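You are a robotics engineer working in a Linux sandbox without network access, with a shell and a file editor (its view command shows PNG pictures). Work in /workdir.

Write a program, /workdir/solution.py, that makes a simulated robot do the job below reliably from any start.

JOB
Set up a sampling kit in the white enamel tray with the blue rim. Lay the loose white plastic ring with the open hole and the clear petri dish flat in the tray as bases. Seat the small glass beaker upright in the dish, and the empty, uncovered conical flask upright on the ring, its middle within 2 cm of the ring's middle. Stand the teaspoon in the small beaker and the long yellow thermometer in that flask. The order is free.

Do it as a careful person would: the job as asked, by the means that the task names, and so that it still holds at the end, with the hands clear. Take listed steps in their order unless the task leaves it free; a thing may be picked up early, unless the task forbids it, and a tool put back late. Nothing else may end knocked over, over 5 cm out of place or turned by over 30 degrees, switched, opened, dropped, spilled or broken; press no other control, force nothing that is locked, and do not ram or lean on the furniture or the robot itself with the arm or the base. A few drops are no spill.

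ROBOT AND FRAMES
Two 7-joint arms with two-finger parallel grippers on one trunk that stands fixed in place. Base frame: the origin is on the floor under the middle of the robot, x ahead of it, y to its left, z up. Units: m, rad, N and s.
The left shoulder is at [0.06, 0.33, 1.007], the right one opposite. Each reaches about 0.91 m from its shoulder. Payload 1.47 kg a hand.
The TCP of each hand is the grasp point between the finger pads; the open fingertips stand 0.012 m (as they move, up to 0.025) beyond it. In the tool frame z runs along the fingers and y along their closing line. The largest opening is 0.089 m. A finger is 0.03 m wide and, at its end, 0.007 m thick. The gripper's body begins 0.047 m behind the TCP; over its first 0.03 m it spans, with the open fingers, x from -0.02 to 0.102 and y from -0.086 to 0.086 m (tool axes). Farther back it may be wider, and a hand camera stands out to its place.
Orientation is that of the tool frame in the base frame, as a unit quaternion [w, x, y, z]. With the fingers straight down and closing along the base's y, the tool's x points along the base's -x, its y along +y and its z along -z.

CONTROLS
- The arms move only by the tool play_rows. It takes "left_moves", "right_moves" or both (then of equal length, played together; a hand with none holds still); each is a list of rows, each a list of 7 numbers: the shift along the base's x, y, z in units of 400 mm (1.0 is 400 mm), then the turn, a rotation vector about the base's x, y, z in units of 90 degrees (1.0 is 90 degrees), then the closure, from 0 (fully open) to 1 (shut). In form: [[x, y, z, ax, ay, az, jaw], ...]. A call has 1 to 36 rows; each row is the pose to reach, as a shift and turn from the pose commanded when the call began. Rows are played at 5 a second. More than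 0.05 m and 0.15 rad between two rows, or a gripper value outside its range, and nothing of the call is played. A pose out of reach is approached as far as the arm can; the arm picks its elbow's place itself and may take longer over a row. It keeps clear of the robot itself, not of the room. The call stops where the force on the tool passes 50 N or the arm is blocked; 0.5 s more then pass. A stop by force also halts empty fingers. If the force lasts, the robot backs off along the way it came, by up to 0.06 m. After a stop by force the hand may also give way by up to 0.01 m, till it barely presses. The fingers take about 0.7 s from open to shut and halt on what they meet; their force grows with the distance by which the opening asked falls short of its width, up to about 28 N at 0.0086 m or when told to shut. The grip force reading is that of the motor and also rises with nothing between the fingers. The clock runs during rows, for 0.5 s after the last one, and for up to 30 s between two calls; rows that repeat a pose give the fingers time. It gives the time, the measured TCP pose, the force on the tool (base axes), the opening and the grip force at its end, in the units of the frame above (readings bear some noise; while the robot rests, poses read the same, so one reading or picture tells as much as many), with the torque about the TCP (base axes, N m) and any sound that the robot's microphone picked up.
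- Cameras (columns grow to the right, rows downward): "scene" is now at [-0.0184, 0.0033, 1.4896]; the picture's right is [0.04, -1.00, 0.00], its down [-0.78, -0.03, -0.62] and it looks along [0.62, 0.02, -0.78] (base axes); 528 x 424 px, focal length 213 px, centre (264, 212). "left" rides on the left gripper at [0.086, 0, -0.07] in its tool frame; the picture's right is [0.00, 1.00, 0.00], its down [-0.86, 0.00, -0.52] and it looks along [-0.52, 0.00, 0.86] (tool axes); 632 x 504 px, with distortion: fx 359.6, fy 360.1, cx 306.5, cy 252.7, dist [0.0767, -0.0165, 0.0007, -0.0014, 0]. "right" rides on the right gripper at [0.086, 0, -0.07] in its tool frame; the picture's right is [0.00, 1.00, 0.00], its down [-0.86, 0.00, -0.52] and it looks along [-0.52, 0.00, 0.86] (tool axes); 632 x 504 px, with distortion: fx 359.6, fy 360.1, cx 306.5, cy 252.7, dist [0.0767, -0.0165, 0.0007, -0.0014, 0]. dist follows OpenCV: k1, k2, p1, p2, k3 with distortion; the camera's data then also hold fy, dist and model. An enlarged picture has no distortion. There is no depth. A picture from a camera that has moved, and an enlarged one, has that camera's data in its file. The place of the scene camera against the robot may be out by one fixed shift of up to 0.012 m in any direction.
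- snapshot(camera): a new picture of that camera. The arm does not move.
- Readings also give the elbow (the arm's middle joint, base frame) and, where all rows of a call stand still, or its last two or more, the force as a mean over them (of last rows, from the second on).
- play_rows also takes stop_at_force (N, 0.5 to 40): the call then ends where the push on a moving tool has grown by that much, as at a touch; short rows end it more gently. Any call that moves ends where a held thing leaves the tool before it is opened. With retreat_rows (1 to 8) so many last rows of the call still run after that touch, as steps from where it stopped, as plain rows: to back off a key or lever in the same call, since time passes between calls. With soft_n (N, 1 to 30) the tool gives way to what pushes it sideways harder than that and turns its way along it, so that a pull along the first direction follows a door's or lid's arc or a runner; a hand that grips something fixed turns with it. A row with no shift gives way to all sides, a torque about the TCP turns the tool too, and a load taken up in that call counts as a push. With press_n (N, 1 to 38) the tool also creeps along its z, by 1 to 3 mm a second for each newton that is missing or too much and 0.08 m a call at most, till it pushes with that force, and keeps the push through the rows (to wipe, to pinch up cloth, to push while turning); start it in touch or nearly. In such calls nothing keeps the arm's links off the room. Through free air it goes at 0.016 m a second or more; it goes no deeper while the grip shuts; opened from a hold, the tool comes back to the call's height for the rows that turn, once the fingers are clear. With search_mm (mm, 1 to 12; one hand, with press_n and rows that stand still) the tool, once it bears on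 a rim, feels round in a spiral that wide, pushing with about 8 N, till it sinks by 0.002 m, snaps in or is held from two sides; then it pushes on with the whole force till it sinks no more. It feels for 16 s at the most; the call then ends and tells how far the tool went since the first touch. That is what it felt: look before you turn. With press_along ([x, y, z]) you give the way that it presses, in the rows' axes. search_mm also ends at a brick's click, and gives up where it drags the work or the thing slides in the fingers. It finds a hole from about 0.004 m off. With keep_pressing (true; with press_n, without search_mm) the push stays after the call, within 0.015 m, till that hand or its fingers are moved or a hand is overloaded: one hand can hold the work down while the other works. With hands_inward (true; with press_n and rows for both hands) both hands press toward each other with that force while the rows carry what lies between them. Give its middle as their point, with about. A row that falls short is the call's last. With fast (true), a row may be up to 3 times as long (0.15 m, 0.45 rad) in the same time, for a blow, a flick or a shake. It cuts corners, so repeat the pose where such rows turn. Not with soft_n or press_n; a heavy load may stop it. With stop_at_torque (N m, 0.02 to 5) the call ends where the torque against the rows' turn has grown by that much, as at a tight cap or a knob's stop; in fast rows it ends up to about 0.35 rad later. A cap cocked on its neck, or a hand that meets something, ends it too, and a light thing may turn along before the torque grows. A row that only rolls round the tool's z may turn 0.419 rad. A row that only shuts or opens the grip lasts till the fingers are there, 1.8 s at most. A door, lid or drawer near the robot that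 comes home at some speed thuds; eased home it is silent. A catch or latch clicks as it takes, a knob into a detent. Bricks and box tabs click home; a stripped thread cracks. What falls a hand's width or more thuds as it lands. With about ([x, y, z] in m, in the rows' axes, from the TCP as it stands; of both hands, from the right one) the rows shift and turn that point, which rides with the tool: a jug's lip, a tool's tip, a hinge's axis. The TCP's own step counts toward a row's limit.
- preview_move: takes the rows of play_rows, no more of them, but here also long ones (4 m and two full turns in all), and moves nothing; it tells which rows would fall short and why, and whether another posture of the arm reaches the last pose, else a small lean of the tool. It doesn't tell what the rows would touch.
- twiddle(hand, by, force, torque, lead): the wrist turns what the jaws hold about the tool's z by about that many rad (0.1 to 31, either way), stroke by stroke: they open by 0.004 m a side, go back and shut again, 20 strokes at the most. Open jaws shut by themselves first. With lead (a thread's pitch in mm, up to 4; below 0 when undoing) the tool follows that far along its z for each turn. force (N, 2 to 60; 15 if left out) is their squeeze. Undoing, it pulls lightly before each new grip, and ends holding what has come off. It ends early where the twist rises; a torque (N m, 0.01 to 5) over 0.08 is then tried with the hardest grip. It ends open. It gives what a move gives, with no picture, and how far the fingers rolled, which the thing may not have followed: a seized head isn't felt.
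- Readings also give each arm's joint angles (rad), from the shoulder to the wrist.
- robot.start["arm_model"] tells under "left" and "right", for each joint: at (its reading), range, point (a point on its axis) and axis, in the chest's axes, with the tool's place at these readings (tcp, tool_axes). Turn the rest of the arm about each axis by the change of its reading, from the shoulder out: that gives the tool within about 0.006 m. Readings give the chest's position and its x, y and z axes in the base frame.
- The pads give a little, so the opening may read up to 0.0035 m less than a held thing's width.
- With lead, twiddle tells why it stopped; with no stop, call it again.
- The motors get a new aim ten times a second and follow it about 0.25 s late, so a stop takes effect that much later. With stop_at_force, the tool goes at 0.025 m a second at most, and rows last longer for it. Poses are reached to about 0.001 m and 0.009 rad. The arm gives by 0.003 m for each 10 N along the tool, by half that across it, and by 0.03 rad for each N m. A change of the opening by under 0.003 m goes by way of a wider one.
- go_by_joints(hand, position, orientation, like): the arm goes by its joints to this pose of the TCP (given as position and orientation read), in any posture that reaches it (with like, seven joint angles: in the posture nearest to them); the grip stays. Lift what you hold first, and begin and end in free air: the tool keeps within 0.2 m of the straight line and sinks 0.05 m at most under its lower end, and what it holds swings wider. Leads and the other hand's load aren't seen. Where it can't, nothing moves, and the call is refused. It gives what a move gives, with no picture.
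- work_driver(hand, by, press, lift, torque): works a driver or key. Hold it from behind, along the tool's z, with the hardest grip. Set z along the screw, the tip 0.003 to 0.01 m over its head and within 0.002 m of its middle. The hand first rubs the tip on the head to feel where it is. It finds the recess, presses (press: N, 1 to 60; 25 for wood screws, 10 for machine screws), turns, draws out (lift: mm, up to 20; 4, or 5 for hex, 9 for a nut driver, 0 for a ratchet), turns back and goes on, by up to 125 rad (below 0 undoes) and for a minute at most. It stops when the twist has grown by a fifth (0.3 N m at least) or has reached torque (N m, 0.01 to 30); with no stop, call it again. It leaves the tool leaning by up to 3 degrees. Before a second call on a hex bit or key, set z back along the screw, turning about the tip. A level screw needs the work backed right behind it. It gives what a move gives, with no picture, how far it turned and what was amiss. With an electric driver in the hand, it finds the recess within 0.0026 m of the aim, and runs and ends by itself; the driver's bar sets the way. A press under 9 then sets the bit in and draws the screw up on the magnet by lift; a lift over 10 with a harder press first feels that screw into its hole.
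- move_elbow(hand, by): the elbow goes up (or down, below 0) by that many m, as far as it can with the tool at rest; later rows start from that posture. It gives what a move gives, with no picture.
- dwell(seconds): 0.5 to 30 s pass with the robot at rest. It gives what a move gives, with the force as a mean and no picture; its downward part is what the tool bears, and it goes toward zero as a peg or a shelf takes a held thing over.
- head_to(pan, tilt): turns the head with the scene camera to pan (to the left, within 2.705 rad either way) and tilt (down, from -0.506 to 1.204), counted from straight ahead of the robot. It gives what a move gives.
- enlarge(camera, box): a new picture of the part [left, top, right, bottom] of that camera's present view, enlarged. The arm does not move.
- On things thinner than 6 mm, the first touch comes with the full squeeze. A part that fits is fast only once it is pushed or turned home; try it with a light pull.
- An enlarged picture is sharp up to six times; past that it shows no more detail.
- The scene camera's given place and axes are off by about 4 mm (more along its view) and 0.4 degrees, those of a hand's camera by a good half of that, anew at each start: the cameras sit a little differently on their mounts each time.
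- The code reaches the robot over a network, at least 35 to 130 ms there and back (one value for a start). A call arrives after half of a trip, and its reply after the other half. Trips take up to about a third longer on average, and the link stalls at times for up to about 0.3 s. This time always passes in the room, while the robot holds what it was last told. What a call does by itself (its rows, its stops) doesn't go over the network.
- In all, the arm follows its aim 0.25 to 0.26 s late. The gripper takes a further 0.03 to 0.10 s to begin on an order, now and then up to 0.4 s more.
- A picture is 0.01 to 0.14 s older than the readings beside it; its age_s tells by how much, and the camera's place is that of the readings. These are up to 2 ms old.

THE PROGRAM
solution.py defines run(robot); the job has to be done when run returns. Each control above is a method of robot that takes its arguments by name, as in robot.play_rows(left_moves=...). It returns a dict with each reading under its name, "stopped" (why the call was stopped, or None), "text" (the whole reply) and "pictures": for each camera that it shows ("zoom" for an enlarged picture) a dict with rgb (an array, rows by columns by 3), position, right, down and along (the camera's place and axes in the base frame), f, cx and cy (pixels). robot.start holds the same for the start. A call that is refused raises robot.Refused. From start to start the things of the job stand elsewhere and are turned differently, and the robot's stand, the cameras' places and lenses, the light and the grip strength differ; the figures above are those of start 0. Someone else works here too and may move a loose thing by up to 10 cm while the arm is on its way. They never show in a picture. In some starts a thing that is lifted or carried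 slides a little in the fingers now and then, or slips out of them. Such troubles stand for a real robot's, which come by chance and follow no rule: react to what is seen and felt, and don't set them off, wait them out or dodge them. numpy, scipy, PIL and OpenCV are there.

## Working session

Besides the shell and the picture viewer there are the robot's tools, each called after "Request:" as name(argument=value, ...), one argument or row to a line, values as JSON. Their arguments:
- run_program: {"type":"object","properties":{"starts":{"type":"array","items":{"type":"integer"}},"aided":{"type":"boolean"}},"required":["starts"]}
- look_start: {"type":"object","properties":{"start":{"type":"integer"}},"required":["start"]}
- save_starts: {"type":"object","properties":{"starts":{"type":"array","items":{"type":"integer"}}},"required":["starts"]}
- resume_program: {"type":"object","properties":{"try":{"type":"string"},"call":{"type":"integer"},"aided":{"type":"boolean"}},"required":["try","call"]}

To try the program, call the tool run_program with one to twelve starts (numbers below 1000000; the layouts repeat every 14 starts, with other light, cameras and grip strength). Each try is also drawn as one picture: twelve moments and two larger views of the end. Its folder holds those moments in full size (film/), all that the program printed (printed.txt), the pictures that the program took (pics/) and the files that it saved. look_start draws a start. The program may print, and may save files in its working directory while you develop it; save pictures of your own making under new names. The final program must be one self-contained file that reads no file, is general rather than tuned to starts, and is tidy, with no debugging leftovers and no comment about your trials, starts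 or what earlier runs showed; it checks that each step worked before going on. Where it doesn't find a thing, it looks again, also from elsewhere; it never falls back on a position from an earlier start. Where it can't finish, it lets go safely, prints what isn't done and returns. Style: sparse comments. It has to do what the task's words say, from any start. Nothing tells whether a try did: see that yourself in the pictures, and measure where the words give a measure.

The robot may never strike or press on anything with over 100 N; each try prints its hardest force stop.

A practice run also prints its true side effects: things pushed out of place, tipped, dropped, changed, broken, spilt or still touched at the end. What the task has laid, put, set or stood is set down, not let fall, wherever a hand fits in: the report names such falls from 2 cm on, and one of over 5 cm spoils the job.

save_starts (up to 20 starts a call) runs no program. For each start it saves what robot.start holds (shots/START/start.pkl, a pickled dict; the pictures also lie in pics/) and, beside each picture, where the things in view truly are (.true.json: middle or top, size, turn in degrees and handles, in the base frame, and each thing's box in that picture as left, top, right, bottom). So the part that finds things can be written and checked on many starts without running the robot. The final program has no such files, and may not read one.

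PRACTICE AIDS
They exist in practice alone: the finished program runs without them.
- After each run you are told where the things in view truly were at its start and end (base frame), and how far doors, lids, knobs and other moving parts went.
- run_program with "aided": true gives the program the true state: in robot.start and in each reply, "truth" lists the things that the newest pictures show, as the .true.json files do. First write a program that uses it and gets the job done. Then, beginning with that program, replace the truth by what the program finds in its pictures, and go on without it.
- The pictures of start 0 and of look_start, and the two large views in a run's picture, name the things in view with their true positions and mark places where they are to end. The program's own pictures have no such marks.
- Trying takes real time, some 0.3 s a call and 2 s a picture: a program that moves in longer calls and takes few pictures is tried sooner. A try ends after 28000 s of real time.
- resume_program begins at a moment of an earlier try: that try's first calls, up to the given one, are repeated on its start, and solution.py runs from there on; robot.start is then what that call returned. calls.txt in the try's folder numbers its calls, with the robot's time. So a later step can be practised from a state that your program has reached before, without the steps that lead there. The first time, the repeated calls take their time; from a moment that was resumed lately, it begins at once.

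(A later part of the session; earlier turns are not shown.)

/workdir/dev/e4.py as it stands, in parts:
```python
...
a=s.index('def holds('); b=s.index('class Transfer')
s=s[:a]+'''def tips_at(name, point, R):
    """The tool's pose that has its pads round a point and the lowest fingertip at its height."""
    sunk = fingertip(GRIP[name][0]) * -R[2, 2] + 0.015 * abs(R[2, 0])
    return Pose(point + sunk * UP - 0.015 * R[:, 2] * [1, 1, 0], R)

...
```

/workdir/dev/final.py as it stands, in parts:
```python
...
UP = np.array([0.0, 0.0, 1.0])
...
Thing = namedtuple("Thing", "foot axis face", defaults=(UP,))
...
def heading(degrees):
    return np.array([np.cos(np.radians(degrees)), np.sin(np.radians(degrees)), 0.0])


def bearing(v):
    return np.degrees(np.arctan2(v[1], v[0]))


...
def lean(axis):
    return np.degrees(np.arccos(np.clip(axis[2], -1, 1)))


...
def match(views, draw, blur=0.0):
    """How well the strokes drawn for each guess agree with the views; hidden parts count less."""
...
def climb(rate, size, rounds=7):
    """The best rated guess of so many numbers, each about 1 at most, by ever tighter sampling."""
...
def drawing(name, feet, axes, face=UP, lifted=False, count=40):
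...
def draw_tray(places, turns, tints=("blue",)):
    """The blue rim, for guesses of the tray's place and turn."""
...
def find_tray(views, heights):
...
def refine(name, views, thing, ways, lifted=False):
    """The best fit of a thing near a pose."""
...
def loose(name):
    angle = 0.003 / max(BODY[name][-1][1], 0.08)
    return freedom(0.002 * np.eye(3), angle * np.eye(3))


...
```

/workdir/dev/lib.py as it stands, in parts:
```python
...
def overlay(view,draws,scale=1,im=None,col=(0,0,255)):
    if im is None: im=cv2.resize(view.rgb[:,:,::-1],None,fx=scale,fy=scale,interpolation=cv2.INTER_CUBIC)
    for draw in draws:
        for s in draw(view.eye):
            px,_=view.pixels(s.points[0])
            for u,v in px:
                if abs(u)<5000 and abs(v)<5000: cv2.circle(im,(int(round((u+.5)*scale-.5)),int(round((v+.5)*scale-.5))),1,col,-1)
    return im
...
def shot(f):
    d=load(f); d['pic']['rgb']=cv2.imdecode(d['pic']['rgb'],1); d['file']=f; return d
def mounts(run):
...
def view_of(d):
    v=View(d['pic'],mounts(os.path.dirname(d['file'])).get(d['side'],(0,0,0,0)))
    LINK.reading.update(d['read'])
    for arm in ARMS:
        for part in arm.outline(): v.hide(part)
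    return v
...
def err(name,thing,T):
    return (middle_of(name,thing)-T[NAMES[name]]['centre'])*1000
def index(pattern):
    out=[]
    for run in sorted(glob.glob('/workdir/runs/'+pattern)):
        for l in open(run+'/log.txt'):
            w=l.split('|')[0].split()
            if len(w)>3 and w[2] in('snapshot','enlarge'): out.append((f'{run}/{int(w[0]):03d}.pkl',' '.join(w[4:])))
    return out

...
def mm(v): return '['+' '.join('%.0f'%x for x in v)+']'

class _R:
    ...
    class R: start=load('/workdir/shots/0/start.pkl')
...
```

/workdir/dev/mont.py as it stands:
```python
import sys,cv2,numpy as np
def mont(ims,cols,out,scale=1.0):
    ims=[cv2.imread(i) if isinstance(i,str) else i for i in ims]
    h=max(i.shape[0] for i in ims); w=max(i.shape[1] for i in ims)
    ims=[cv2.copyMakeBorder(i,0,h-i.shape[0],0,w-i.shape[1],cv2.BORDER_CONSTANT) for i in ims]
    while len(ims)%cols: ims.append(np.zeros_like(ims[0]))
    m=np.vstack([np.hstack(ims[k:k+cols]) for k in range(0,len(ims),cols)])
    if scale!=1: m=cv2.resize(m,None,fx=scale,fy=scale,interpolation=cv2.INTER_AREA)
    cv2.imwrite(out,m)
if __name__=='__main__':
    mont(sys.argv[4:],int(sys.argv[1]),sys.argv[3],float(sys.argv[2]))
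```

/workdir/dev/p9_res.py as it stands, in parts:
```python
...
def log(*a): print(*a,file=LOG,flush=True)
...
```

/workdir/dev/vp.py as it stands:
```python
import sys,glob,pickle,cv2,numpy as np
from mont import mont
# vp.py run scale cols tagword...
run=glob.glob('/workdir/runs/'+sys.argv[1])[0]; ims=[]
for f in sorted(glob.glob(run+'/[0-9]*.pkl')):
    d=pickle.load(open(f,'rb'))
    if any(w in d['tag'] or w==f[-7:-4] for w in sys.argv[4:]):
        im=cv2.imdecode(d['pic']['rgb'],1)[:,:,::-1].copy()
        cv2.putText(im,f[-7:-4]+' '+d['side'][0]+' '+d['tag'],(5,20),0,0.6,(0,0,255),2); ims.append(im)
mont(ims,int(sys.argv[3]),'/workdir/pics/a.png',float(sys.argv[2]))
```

View /workdir/pics/a.png

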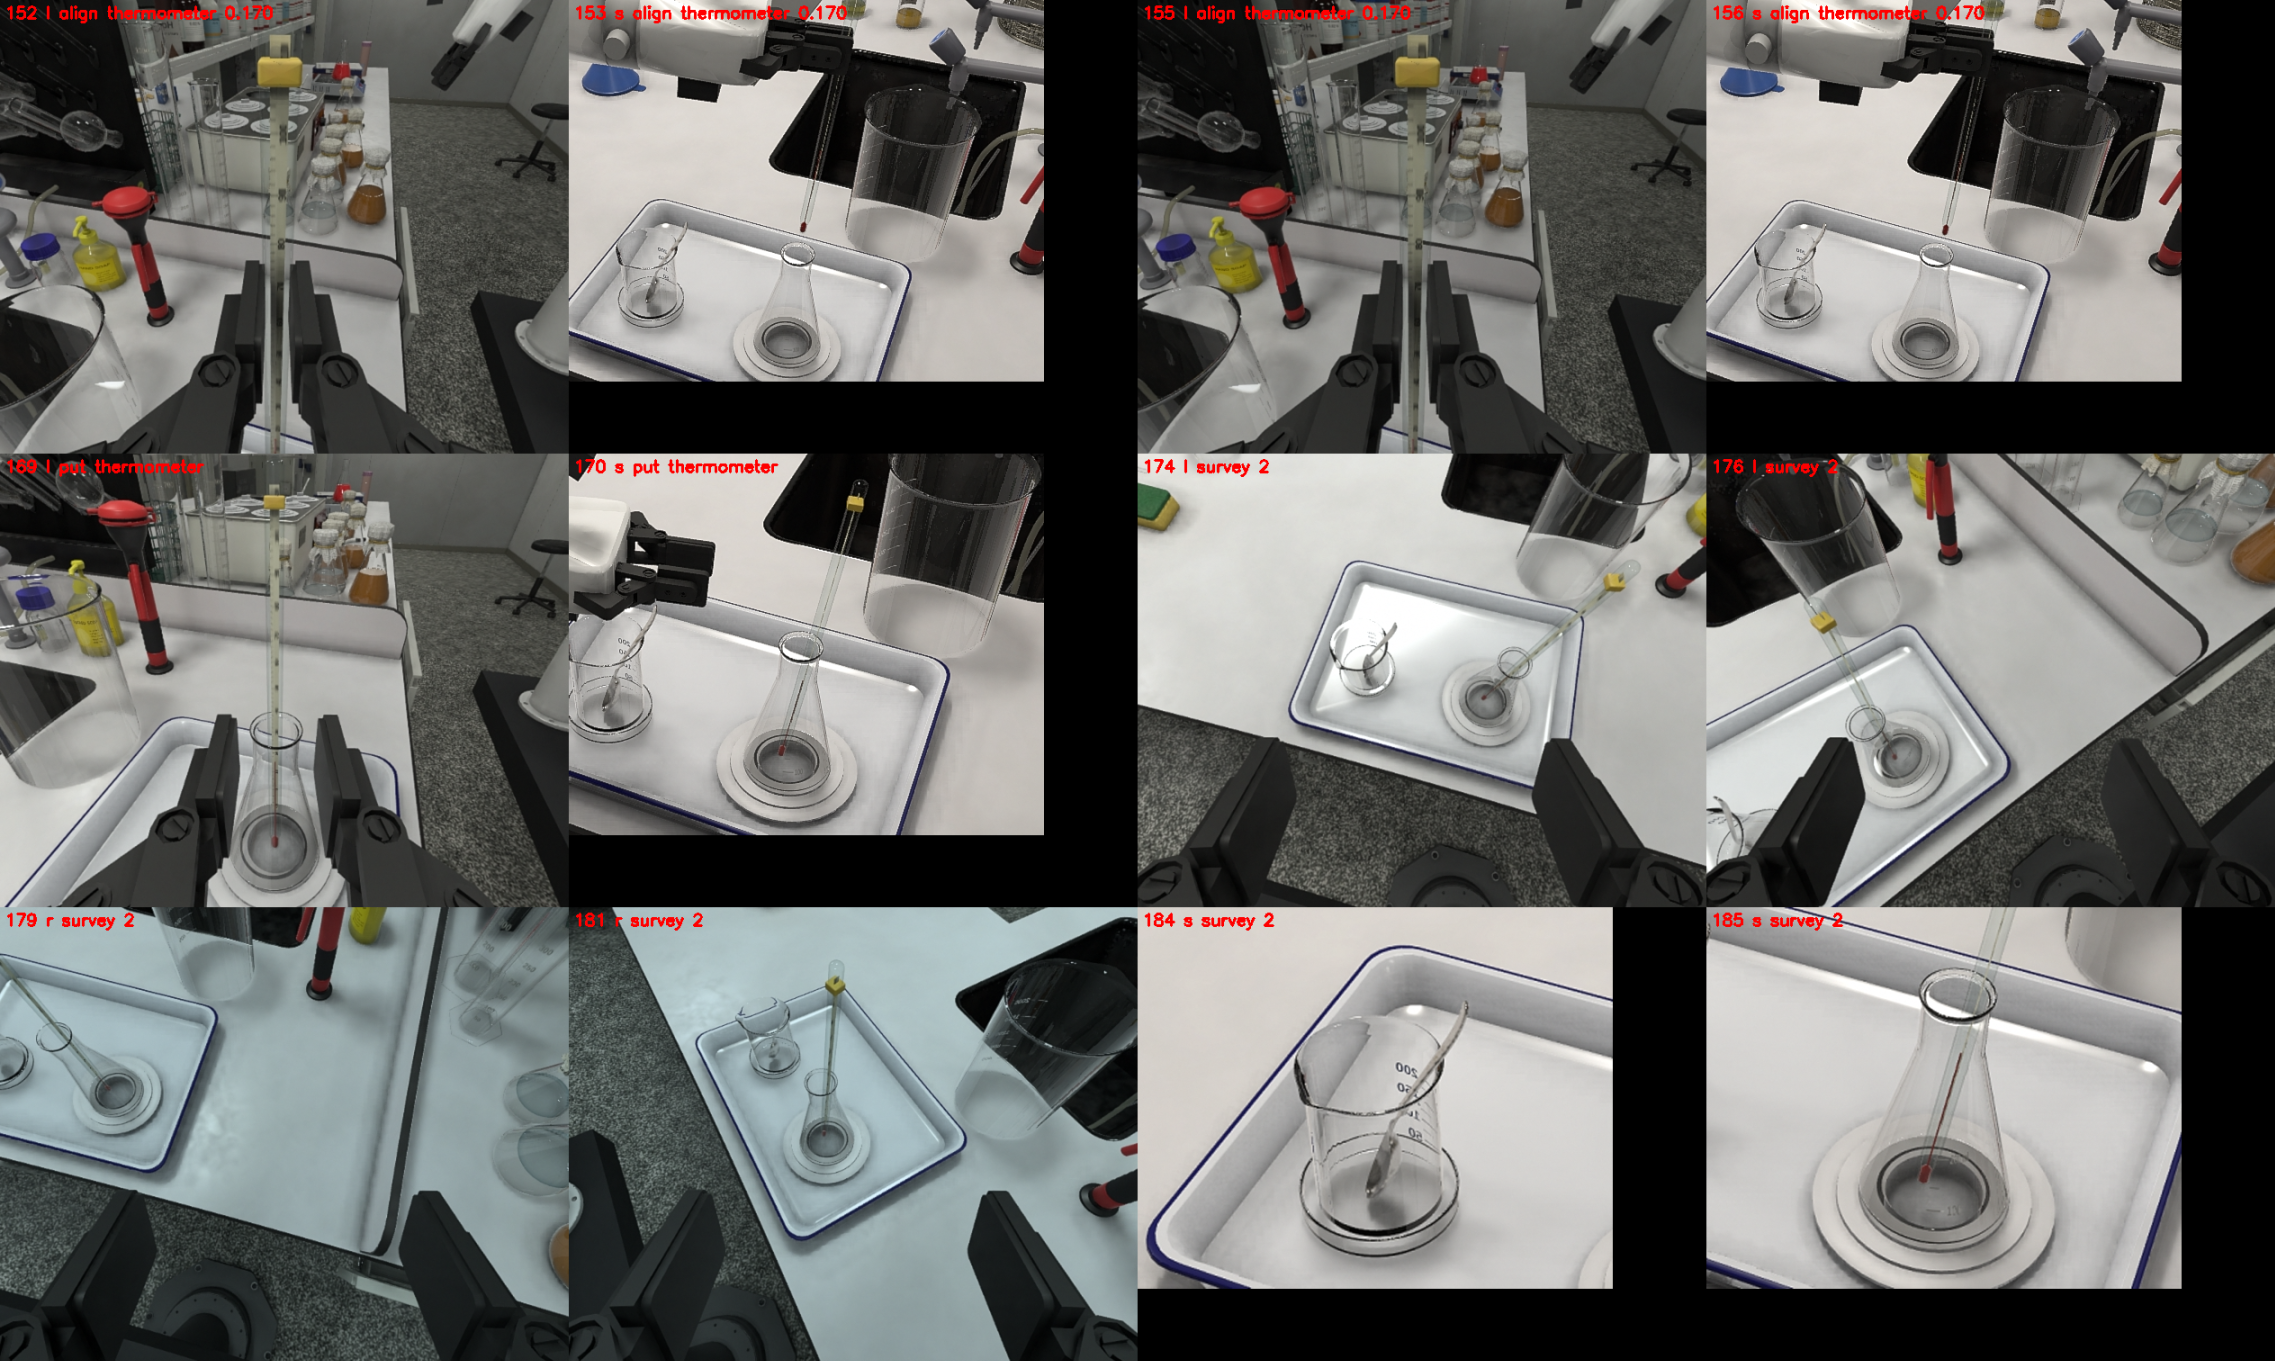

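```bash
cd /workdir/dev; export OMP_NUM_THREADS=1; cat > t53.py <<'E'
from lib import *
import itertools
out=[]
for run in sorted(glob.glob('/workdir/runs/021*'))+sorted(glob.glob('/workdir/runs/019*')):
    idx=[(f,t) for f,t in index(os.path.basename(run)) if t.startswith('survey')]
    for tag,g in itertools.groupby(idx,key=lambda x:x[1]):
        ds=[shot(f) for f,_ in g]; ds=[d for d in ds if d['side']!='scene']
        if tag not in('survey 1','survey 2'): continue
        vs=[view_of(d) for d in ds]; t0=time.process_time()
        s,tray=find_tray(vs,0.85+(np.linspace(-.1,.1,9) if tag=='survey 1' else np.array([0])))
        T=ds[-1]['truth']['enamel tray']; c=np.r_[(T.get('centre') or T['top'])[:2],0.85]
        print(os.path.basename(run),tag,'%.2f'%s,mm((tray.p-c)*1000),'%.1f'%bearing(tray.R[:,0]),'true',c,'%.2f'%match(vs,draw_tray(c[None],[0]))[0],'%.1fs'%(time.process_time()-t0),flush=True)
E
python t53.py
```

```text
021_start53 survey 1 0.28 [1 -1 -0] -0.2 true [0.465 0.215 0.85 ] 0.19 5.7s
021_start53 survey 2 0.27 [1 -0 0] -0.1 true [0.465 0.215 0.85 ] 0.22 1.7s
021_start54 survey 1 0.36 [0 -1 0] 0.0 true [0.501 0.264 0.85 ] 0.29 5.7s
021_start54 survey 2 0.36 [0 -1 0] 0.1 true [0.501 0.264 0.85 ] 0.26 1.6s
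021_start55 survey 1 0.39 [-0 2 -2] 0.0 true [0.551 0.24  0.85 ] 0.24 5.3s
021_start55 survey 2 0.38 [-0 2 -2] 0.0 true [0.551 0.24  0.85 ] 0.19 1.7s
021_start56 survey 1 0.46 [0 -1 -2] -0.1 true [0.501 0.26  0.85 ] 0.33 5.5s
021_start56 survey 2 0.49 [0 -1 -2] 0.0 true [0.501 0.26  0.85 ] 0.34 1.6s
021_start57 survey 1 0.39 [-0 0 -1] 0.1 true [0.551 0.315 0.85 ] 0.38 6.2s
021_start57 survey 2 0.40 [-0 1 -1] 0.0 true [0.551 0.315 0.85 ] 0.37 1.7s
021_start58 survey 1 0.38 [1 -1 0] -0.1 true [0.501 0.204 0.85 ] 0.22 5.3s
021_start58 survey 2 0.39 [1 -1 -0] -0.1 true [0.501 0.204 0.85 ] 0.23 1.9s
021_start59 survey 1 0.19 [-2 -1 -1] 0.2 true [0.551 0.3   0.85 ] 0.03 5.4s
021_start59 survey 2 0.15 [-2 -1 -2] 0.1 true [0.551 0.3   0.85 ] 0.02 1.9s
021_start60 survey 1 0.46 [-0 1 -0] -0.1 true [0.469 0.165 0.85 ] 0.28 5.7s
021_start60 survey 2 0.46 [-0 2 -0] -0.1 true [0.469 0.165 0.85 ] 0.25 1.6s
021_start61 survey 1 0.37 [-2 -0 -1] 0.1 true [0.512 0.215 0.85 ] 0.17 5.5s
021_start61 survey 2 0.40 [-2 0 -1] 0.1 true [0.512 0.215 0.85 ] 0.10 1.7s
021_start62 survey 1 0.41 [0 -0 -2] 0.0 true [0.501 0.321 0.85 ] 0.27 5.4s
021_start62 survey 2 0.42 [0 0 -2] 0.1 true [0.501 0.321 0.85 ] 0.29 1.5s
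021_start63 survey 1 0.41 [1 -0 -2] 0.0 true [0.501 0.214 0.85 ] 0.28 5.7s
021_start63 survey 2 0.44 [1 -0 -1] -0.1 true [0.501 0.214 0.85 ] 0.35 1.7s
021_start64 survey 1 0.29 [-0 1 2] 0.2 true [0.472 0.265 0.85 ] 0.21 5.6s
021_start64 survey 2 0.28 [-1 1 2] 0.2 true [0.472 0.265 0.85 ] 0.18 1.6s
019_start49 survey 1 0.33 [-1 -0 -0] -0.1 true [0.501 0.214 0.85 ] 0.29 5.4s
019_start49 survey 2 0.42 [-0 -0 -1] -0.2 true [0.501 0.214 0.85 ] 0.38 1.7s
019_start50 survey 1 0.44 [-0 -0 -0] 0.1 true [0.472 0.265 0.85 ] 0.43 5.3s
019_start50 survey 2 0.46 [-0 0 -0] 0.1 true [0.472 0.265 0.85 ] 0.45 1.5s
019_start51 survey 1 0.45 [-1 0 -0] 0.1 true [0.551 0.292 0.85 ] 0.38 5.2s
019_start51 survey 2 0.47 [-1 0 -1] 0.1 true [0.551 0.292 0.85 ] 0.40 1.6s
019_start52 survey 1 0.31 [1 -1 -1] -0.2 true [0.487 0.265 0.85 ] 0.20 5.2s
019_start52 survey 2 0.26 [1 -1 -2] -0.3 true [0.487 0.265 0.85 ] 0.18 1.6s
```

```bash
cd /workdir/dev; export OMP_NUM_THREADS=1; cat p4_true.py | head -24; cat p9_exp.py; cat > t54.py <<'E'
from lib import *
run='/workdir/runs/021_start64/'
for ids in ([127,129,132,134,136,137],[139,141,144,146,148,149]):
    ds=[shot(run+'%03d.pkl'%i) for i in ids]; vs=[view_of(d) for d in ds]
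    T=ds[-1]['truth']['conical flask']; print(T)
    best=None
    for yaw in range(60,121,10):
        ax=np.sin(np.radians(80))*heading(yaw)+np.cos(np.radians(80))*UP
        th=Thing(np.array(T['centre'])-0.0725*ax,ax)
        f=refine('flask',vs,th,loose('flask'),True); print(yaw,'%.2f'%f.score,bearing(f.thing.axis),lean(f.thing.axis),mm(err('flask',f.thing,ds[-1]['truth'])))
        best=f if best is None or f.score>best.score else best
    print([ '%.2f'%match([v],drawing('flask',best.thing.foot[None],best.thing.axis[None],lifted=True))[0] for v in vs])
mont([overlay(v,[drawing('flask',best.thing.foot[None],best.thing.axis[None],lifted=True)],1)[:,:,::-1] for v in vs[:4]],2,'/workdir/pics/a.png',1.3)
E
python t54.py
```

```text
NAMES={'ring':'bath ring','dish':'petri dish','beaker':'small beaker','flask':'conical flask','spoon':'teaspoon','thermometer':'lab thermometer','large beaker':'large beaker'}
def true_thing(name,t):
    c=np.array(t.get('centre') or t['top'],float)
    if name in ('spoon','thermometer'):
        a=-heading(t['yaw']) if name=='spoon' else heading(t['yaw'])
        if t['foot_top_z'][1]-t['foot_top_z'][0]>0.09: a=UP
        L=BODY[name][-1][1]
        return Thing(c-a*L/2,a)
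    return Thing(np.r_[c[:2],t['foot_top_z'][0]],UP)

class Eyes:
    def __init__(self, link, room):
        self.link, self.room = link, room
    def shoot(self, arm, tag):
        TAG[0]=tag
        pic=self.link.call("snapshot", camera=arm.side)["pictures"][arm.side]
        return View(pic)
    def survey(self, views):
        room=self.room; T=TRUTH
        if room.tray is None:
            room.bench=0.85
            t=T['enamel tray']; room.tray=Pose(np.r_[(t.get('centre') or t['top'])[:2],0.85],np.eye(3))

NAMES={'spoon':'teaspoon'}
LOG=open('log.txt','w'); TRUTH={}
def log(*a): print(*a,file=LOG,flush=True)
_call=Link.call
def _logged(self,name,**kw):
    r=_call(self,name,**kw)
    for t in r.get('truth') or []: TRUTH[t['name']]=t
    return r
Link.call=_logged
VARIANTS=[(0.103,0,0.0),(0.09,-25,0.0),(0.095,-20,0.0),(0.095,0,0.0),(0.099,-20,0.0)]
def run(robot):
    job=Job(Link(robot)); job.unfold(); job.survey(); room=job.room; arm=job.arms[0]; eyes=job.eyes
    rng=np.random.default_rng(int(arm.link.reading['time_s']*1000)); bed=room.things['spoon']
    bed=bed._replace(foot=bed.foot+[0.02,0.06,0])
    for k in range(20):
        along,tilt,squeeze=VARIANTS[k%len(VARIANTS)]
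        rod=room.things['spoon']
        def hold(rod):
            R=attitude(bearing(rod.axis),tilt); point=rod.foot+along*rod.axis
            return tips_at('spoon',np.r_[point[:2],room.floor],R)
        arm.jaw=1-0.03/WIDE
        arm.move([backed(hold(rod),0.09)])
        rod=eyes.follow('spoon',[eyes.shoot(arm),eyes.overview(middle_of('spoon',rod))]); pose=hold(rod)
        arm.move([backed(pose,0.008)],0.02); arm.feel(-0.016*UP,0.001)
        c0=arm.pose.R.T@(np.array(TRUTH['teaspoon']['centre'])-arm.pose.p); t0=TRUTH['teaspoon']['tilt']
        held=in_tool(rod,arm.pose); R0=arm.aim.R; out=[arm.grip(squeeze)]; note=''
        def rel(): return np.round((arm.pose.R.T@(np.array(TRUTH['teaspoon']['centre'])-arm.pose.p)-c0)*1000).astype(int).tolist()
        try:
            up=shifted(arm.aim,0.055*UP); arm.move([up],0.015); out.append(arm.read('opening')); note+=f" {rel()} t{TRUTH['teaspoon']['tilt']}"
            arm.move([Pose(up.p+[0,0.08,0.1],attitude(-60,78+tilt))],0.03,0.1); out.append(arm.read('opening')); note+=f" {rel()}"
            arm.link.call('dwell',seconds=15)
            over=holding(held,attitude(0,tilt),bed._replace(foot=bed.foot+0.03*UP))
            arm.move([over],0.03,0.1); out.append(arm.read('opening')); note+=f" {rel()} F{arm.read('gripper_force')}"
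            arm.feel(-0.04*UP,0.002,2.0); room.things['spoon']=in_room(held,arm.pose)
            arm.grip(0.03); arm.move([backed(arm.aim,0.09)],0.02)
        except Trouble as e:
            note+=' SLIP '+str(TRUTH['teaspoon']['centre']); arm.jaw=0; arm.park(); del room.things['spoon']; eyes.fallen['spoon']=(np.array(TRUTH['teaspoon']['centre']),0.1); job.survey(); eyes.fallen.clear()
        log(along,tilt,squeeze,'t0',t0,np.round(np.array(out)*1000,1).tolist(),note)
        if 'spoon' not in room.things or room.things['spoon'].face[2]<0: break
{'name': 'conical flask', 'centre': [0.565, 0.049, 0.903], 'size': [0.084, 0.084, 0.145], 'yaw': -36.0, 'tilt': 80, 'foot_top_z': [0.84, 0.965]}
60 0.07 61.87476808240772 82.52720756996976 [1 -1 -14]
70 0.25 85.528967139538 82.59058406777243 [3 -5 -3]
80 0.25 85.72103272852665 82.15375295920462 [2 -5 -1]
90 0.25 85.59754021181132 82.21706084872392 [2 -5 -2]
100 0.21 91.2767520310887 69.6148610867392 [-3 -6 10]
110 0.19 91.90874640456599 71.05629843136892 [-3 -5 7]
120 -0.00 119.32369982516397 80.55243139765285 [-2 -2 2]
['0.31', '0.27', '0.34', '0.24', '0.13', '0.00']
{'name': 'conical flask', 'centre': [0.565, 0.049, 0.903], 'size': [0.084, 0.084, 0.145], 'yaw': -36.0, 'tilt': 80, 'foot_top_z': [0.84, 0.965]}
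60 0.06 64.64692187149394 76.09037295214422 [1 0 7]
70 0.25 85.48874451812954 83.01882410027483 [2 -5 -0]
80 0.26 85.13626790119481 83.39553963934331 [4 -5 -4]
90 0.26 85.25103298154875 83.40425570687772 [4 -5 -4]
100 0.14 94.88584404733253 76.0170279710117 [-2 -4 6]
110 0.20 90.86819065894142 70.92621953254019 [-0 -6 4]
120 0.03 119.66537550621064 83.96107164746006 [0 5 8]
['0.35', '0.25', '0.35', '0.26', '0.14', '0.00']
```

```bash
cd /workdir/dev; cp ../pics/a.png ../pics/b.png; python vp.py 021_start59 0.8 4 172 174 177 179
```

```text
(no output)
```

View /workdir/pics/b.png

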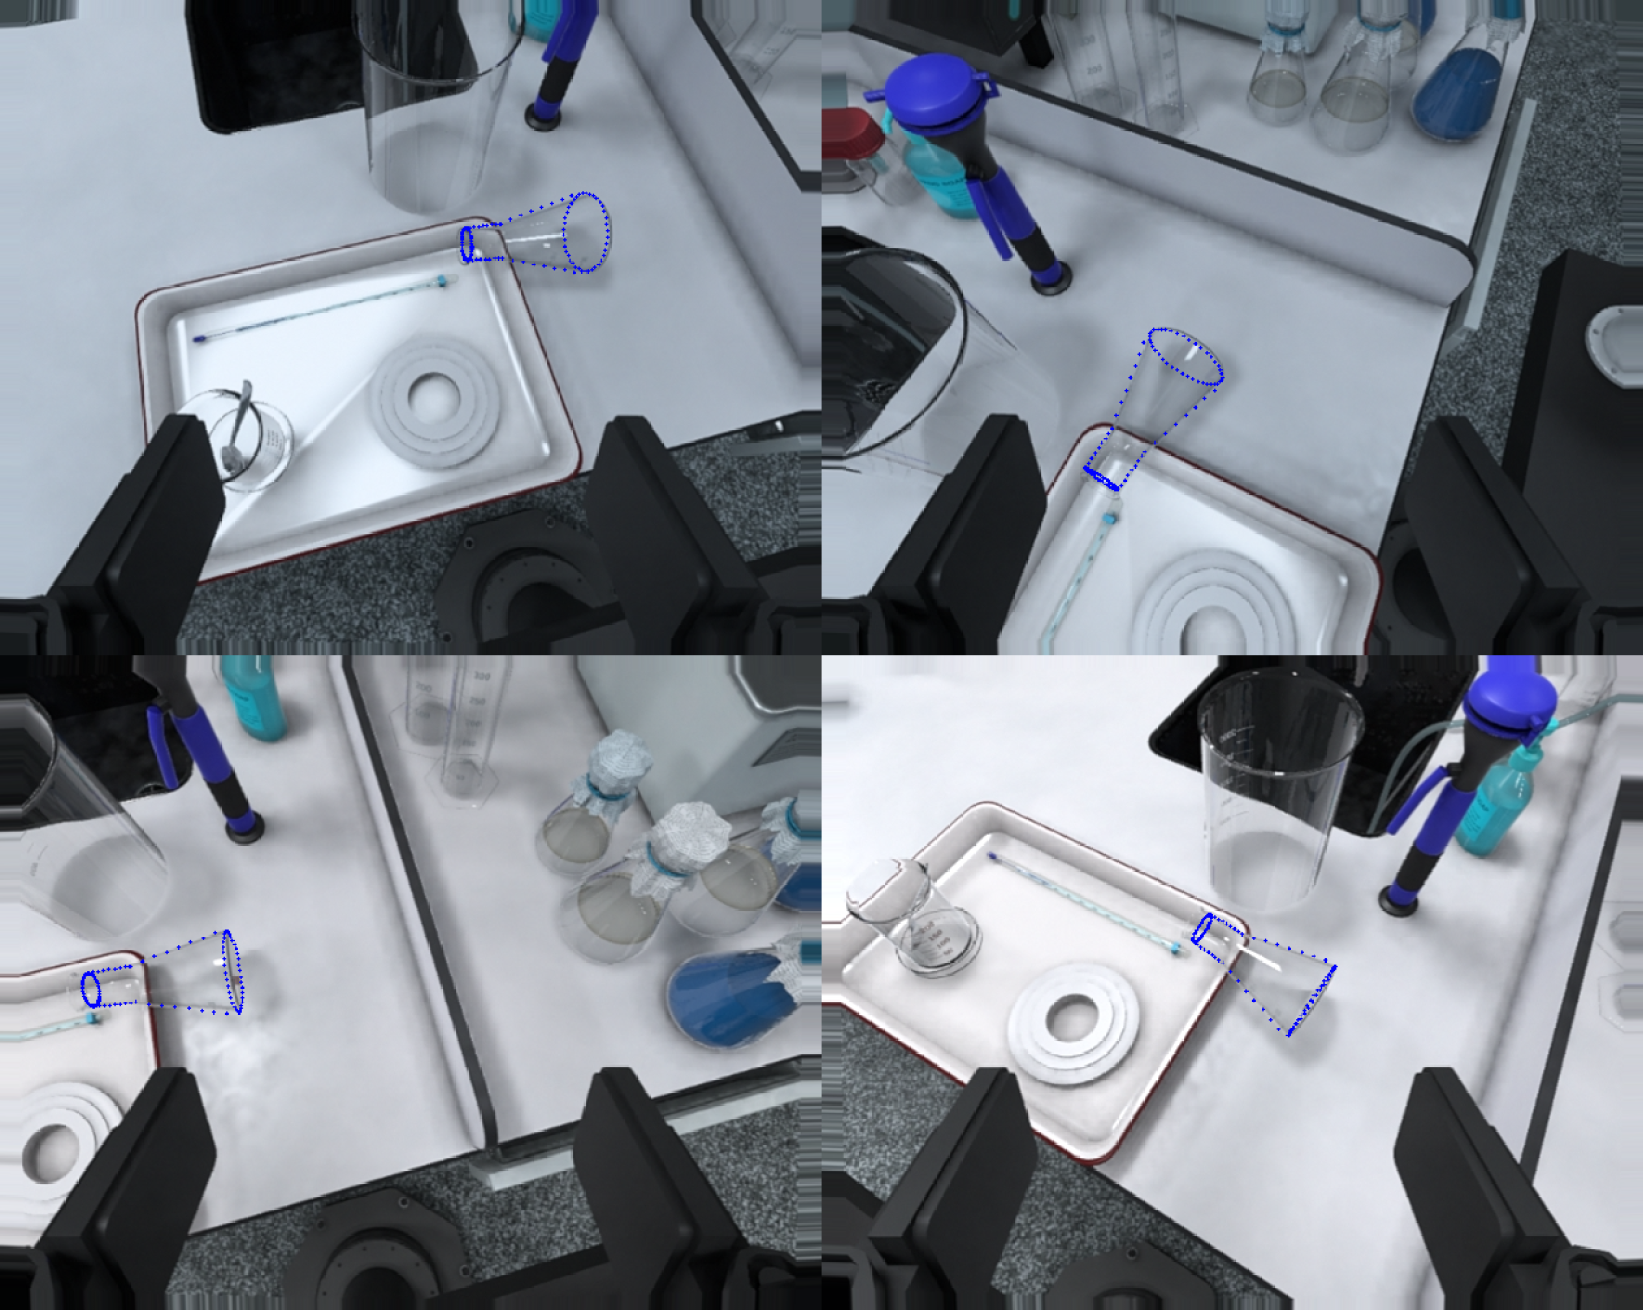

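View /workdir/pics/a.png

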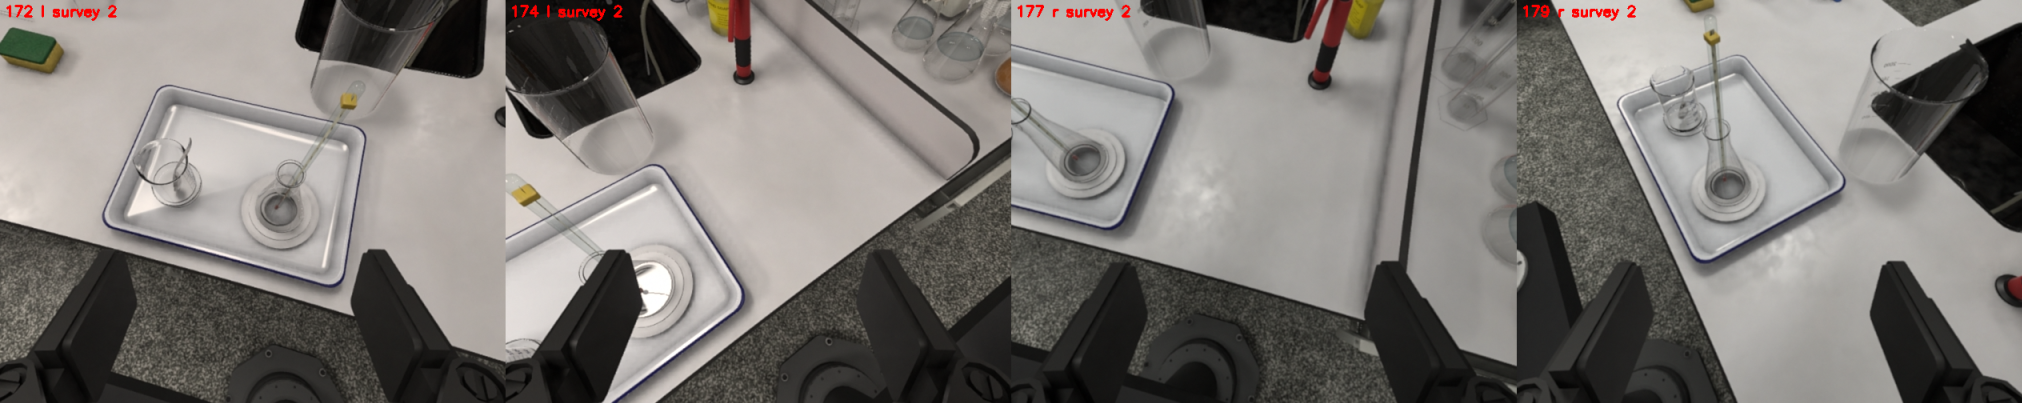

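```bash
cd /workdir/dev; export OMP_NUM_THREADS=1; cat > t55.py <<'E'
from lib import *
import itertools
for run in ['021_start59','021_start53','021_start64','021_start61','021_start56']:
    idx=[f for f,t in index(run) if t=='survey 1']
    ds=[shot(f) for f in idx]; ds=[d for d in ds if d['side']!='scene']
    vs=[view_of(d) for d in ds]; s,tray=find_tray(vs,0.85+np.array([0]))
    print(run,'%.2f'%s,{k:np.round(v*1000,1).tolist() for k,v in mounts('/workdir/runs/'+run).items()})
    for v in vs:
        g=np.r_[tray.p,np.radians(bearing(tray.R[:,0]))]; sp=np.array([1,1,1,5])*0.002
        o=[]
        for tints in(('blue',),('dark',),('blue','dark')):
            st,sc=climb(lambda st:match([v],draw_tray((g+sp*st)[:,:3],(g+sp*st)[:,3],tints)),4)
            o.append('%s %.2f->%.2f %s'%(tints,match([v],draw_tray(g[None,:3],g[3:],tints))[0],sc,mm(sp*st*1000)))
        print('   ',*o)
E
python t55.py
```

```text
021_start59 0.19 {'left': [0.4, 0.3, -2.0, 0.0], 'right': [-0.4, -3.4, -0.1, 0.0], 'scene': [-8.4, 3.2, 4.2, 2.3]}
    ('blue',) 0.03->0.43 [5 0 1 -2] ('dark',) 0.12->0.76 [5 0 2 -1] ('blue', 'dark') 0.08->0.59 [5 0 1 -1]
    ('blue',) 0.01->0.40 [3 -1 1 -2] ('dark',) -0.04->0.53 [3 -2 2 -1] ('blue', 'dark') -0.02->0.46 [3 -1 2 -2]
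    ('blue',) 0.35->0.39 [-0 1 -0 1] ('dark',) 0.49->0.50 [-1 0 0 1] ('blue', 'dark') 0.42->0.44 [-0 1 0 1]
    ('blue',) 0.36->0.38 [0 1 -1 2] ('dark',) 0.69->0.72 [0 -0 -0 3] ('blue', 'dark') 0.53->0.55 [1 0 -1 2]
021_start53 0.28 {'left': [1.2, -1.3, -5.6, 0.0], 'right': [-1.6, -0.2, 4.6, 0.0], 'scene': [-3.5, 3.3, 4.9, 5.5]}
    ('blue',) 0.09->0.48 [1 3 -1 4] ('dark',) 0.12->0.64 [1 3 0 3] ('blue', 'dark') 0.10->0.56 [1 3 -0 4]
    ('blue',) 0.29->0.36 [0 0 1 8] ('dark',) 0.37->0.45 [0 0 1 7] ('blue', 'dark') 0.33->0.40 [0 0 1 8]
    ('blue',) 0.37->0.39 [1 0 -0 -4] ('dark',) 0.46->0.48 [1 -0 0 -3] ('blue', 'dark') 0.41->0.43 [1 0 -1 -4]
    ('blue',) 0.40->0.51 [-1 1 -1 -2] ('dark',) 0.62->0.73 [-1 1 -1 -1] ('blue', 'dark') 0.51->0.62 [-1 1 -1 -2]
021_start64 0.29 {'left': [-2.1, 0.4, 3.6, 0.0], 'right': [1.5, 1.0, 3.3, 0.0], 'scene': [0.9, 7.0, 0.2, -3.0]}
    ('blue',) 0.23->0.39 [-0 -1 -3 -6] ('dark',) 0.42->0.68 [0 -1 -2 -9] ('blue', 'dark') 0.33->0.53 [0 -1 -3 -9]
    ('blue',) 0.31->0.34 [2 -0 -1 -6] ('dark',) 0.43->0.45 [1 -0 -1 -5] ('blue', 'dark') 0.37->0.39 [2 -0 -1 -6]
    ('blue',) 0.14->0.26 [-0 -3 3 3] ('dark',) 0.13->0.36 [6 3 -10 2] ('blue', 'dark') 0.13->0.31 [3 1 -5 4]
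    ('blue',) 0.41->0.42 [-0 0 1 -2] ('dark',) 0.64->0.69 [-0 0 1 -1] ('blue', 'dark') 0.53->0.56 [-0 0 1 -2]
021_start61 0.37 {'left': [-1.3, -0.4, -0.7, 0.0], 'right': [0.5, -1.6, -1.6, 0.0], 'scene': [-6.8, 2.3, 8.2, 2.3]}
    ('blue',) 0.38->0.42 [1 -0 -1 1] ('dark',) 0.64->0.66 [1 -0 -0 0] ('blue', 'dark') 0.51->0.54 [1 -0 -1 0]
    ('blue',) 0.34->0.36 [0 0 1 0] ('dark',) 0.46->0.49 [0 0 2 1] ('blue', 'dark') 0.40->0.43 [0 -0 1 0]
    ('blue',) 0.31->0.37 [0 0 2 -4] ('dark',) 0.41->0.48 [0 -0 2 -4] ('blue', 'dark') 0.36->0.42 [0 0 2 -3]
    ('blue',) 0.42->0.51 [-1 0 -1 -2] ('dark',) 0.66->0.76 [-1 0 -1 -2] ('blue', 'dark') 0.54->0.63 [-1 0 -1 -3]
021_start56 0.46 {'left': [-0.7, 1.4, 5.0, 0.0], 'right': [-1.8, -2.2, 3.6, 0.0], 'scene': [3.7, 5.4, 12.0, 6.0]}
    ('blue',) 0.58->0.63 [0 1 0 3] ('dark',) 0.73->0.76 [0 0 1 2] ('blue', 'dark') 0.65->0.69 [0 1 1 2]
    ('blue',) 0.38->0.43 [-2 0 2 4] ('dark',) 0.45->0.49 [-2 0 2 3] ('blue', 'dark') 0.41->0.46 [-2 1 2 4]
    ('blue',) 0.28->0.33 [2 1 -5 7] ('dark',) 0.36->0.40 [1 -0 -3 7] ('blue', 'dark') 0.32->0.37 [2 1 -6 6]
    ('blue',) 0.52->0.54 [0 -0 0 4] ('dark',) 0.75->0.78 [0 -1 0 3] ('blue', 'dark') 0.63->0.66 [0 -0 0 3]
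```

```bash
cd /workdir/dev; cat > t56.py <<'E'
import glob,re,os,numpy as np
S={}
for run in sorted(glob.glob('/workdir/runs/01[4-9]*')+glob.glob('/workdir/runs/02*')):
    if not os.path.exists(run+'/log.txt'): continue
    seen={}
    for l in open(run+'/log.txt'):
        if ' plan ' in l or 'survey 2' in l: break
        m=re.match(r'\s+find (\w+) ([\d.]+)',l)
        if m: seen[m[1]]=float(m[2])
    for k,v in seen.items(): S.setdefault(k,[]).append((v,run.split('start')[1]))
for k,v in S.items(): v=sorted(set(v)); print(k,len(v),v[:7],'median',v[len(v)//2][0])
E
python t56.py; du -sh ../runs; df -h /workdir | tail -1
```

```text
ring 42 [(0.54, '59'), (0.59, '45'), (0.59, '53'), (0.6, '32'), (0.6, '62'), (0.6, '64'), (0.61, '34')] median 0.64
dish 42 [(0.47, '59'), (0.49, '41'), (0.49, '55'), (0.5, '28'), (0.5, '29'), (0.5, '53'), (0.51, '28')] median 0.58
flask 42 [(0.24, '53'), (0.27, '39'), (0.29, '59'), (0.3, '29'), (0.32, '43'), (0.32, '45'), (0.33, '30')] median 0.39
beaker 42 [(0.41, '64'), (0.42, '53'), (0.42, '54'), (0.44, '30'), (0.44, '49'), (0.44, '50'), (0.44, '61')] median 0.5
spoon 42 [(0.37, '39'), (0.41, '46'), (0.43, '32'), (0.44, '30'), (0.46, '53'), (0.47, '30'), (0.48, '35')] median 0.54
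thermometer 41 [(0.39, '59'), (0.43, '28'), (0.46, '28'), (0.46, '29'), (0.47, '37'), (0.47, '43'), (0.47, '45')] median 0.51
5.0G	../runs
/dev/vda        252G  6.4G   75G   8% /
```

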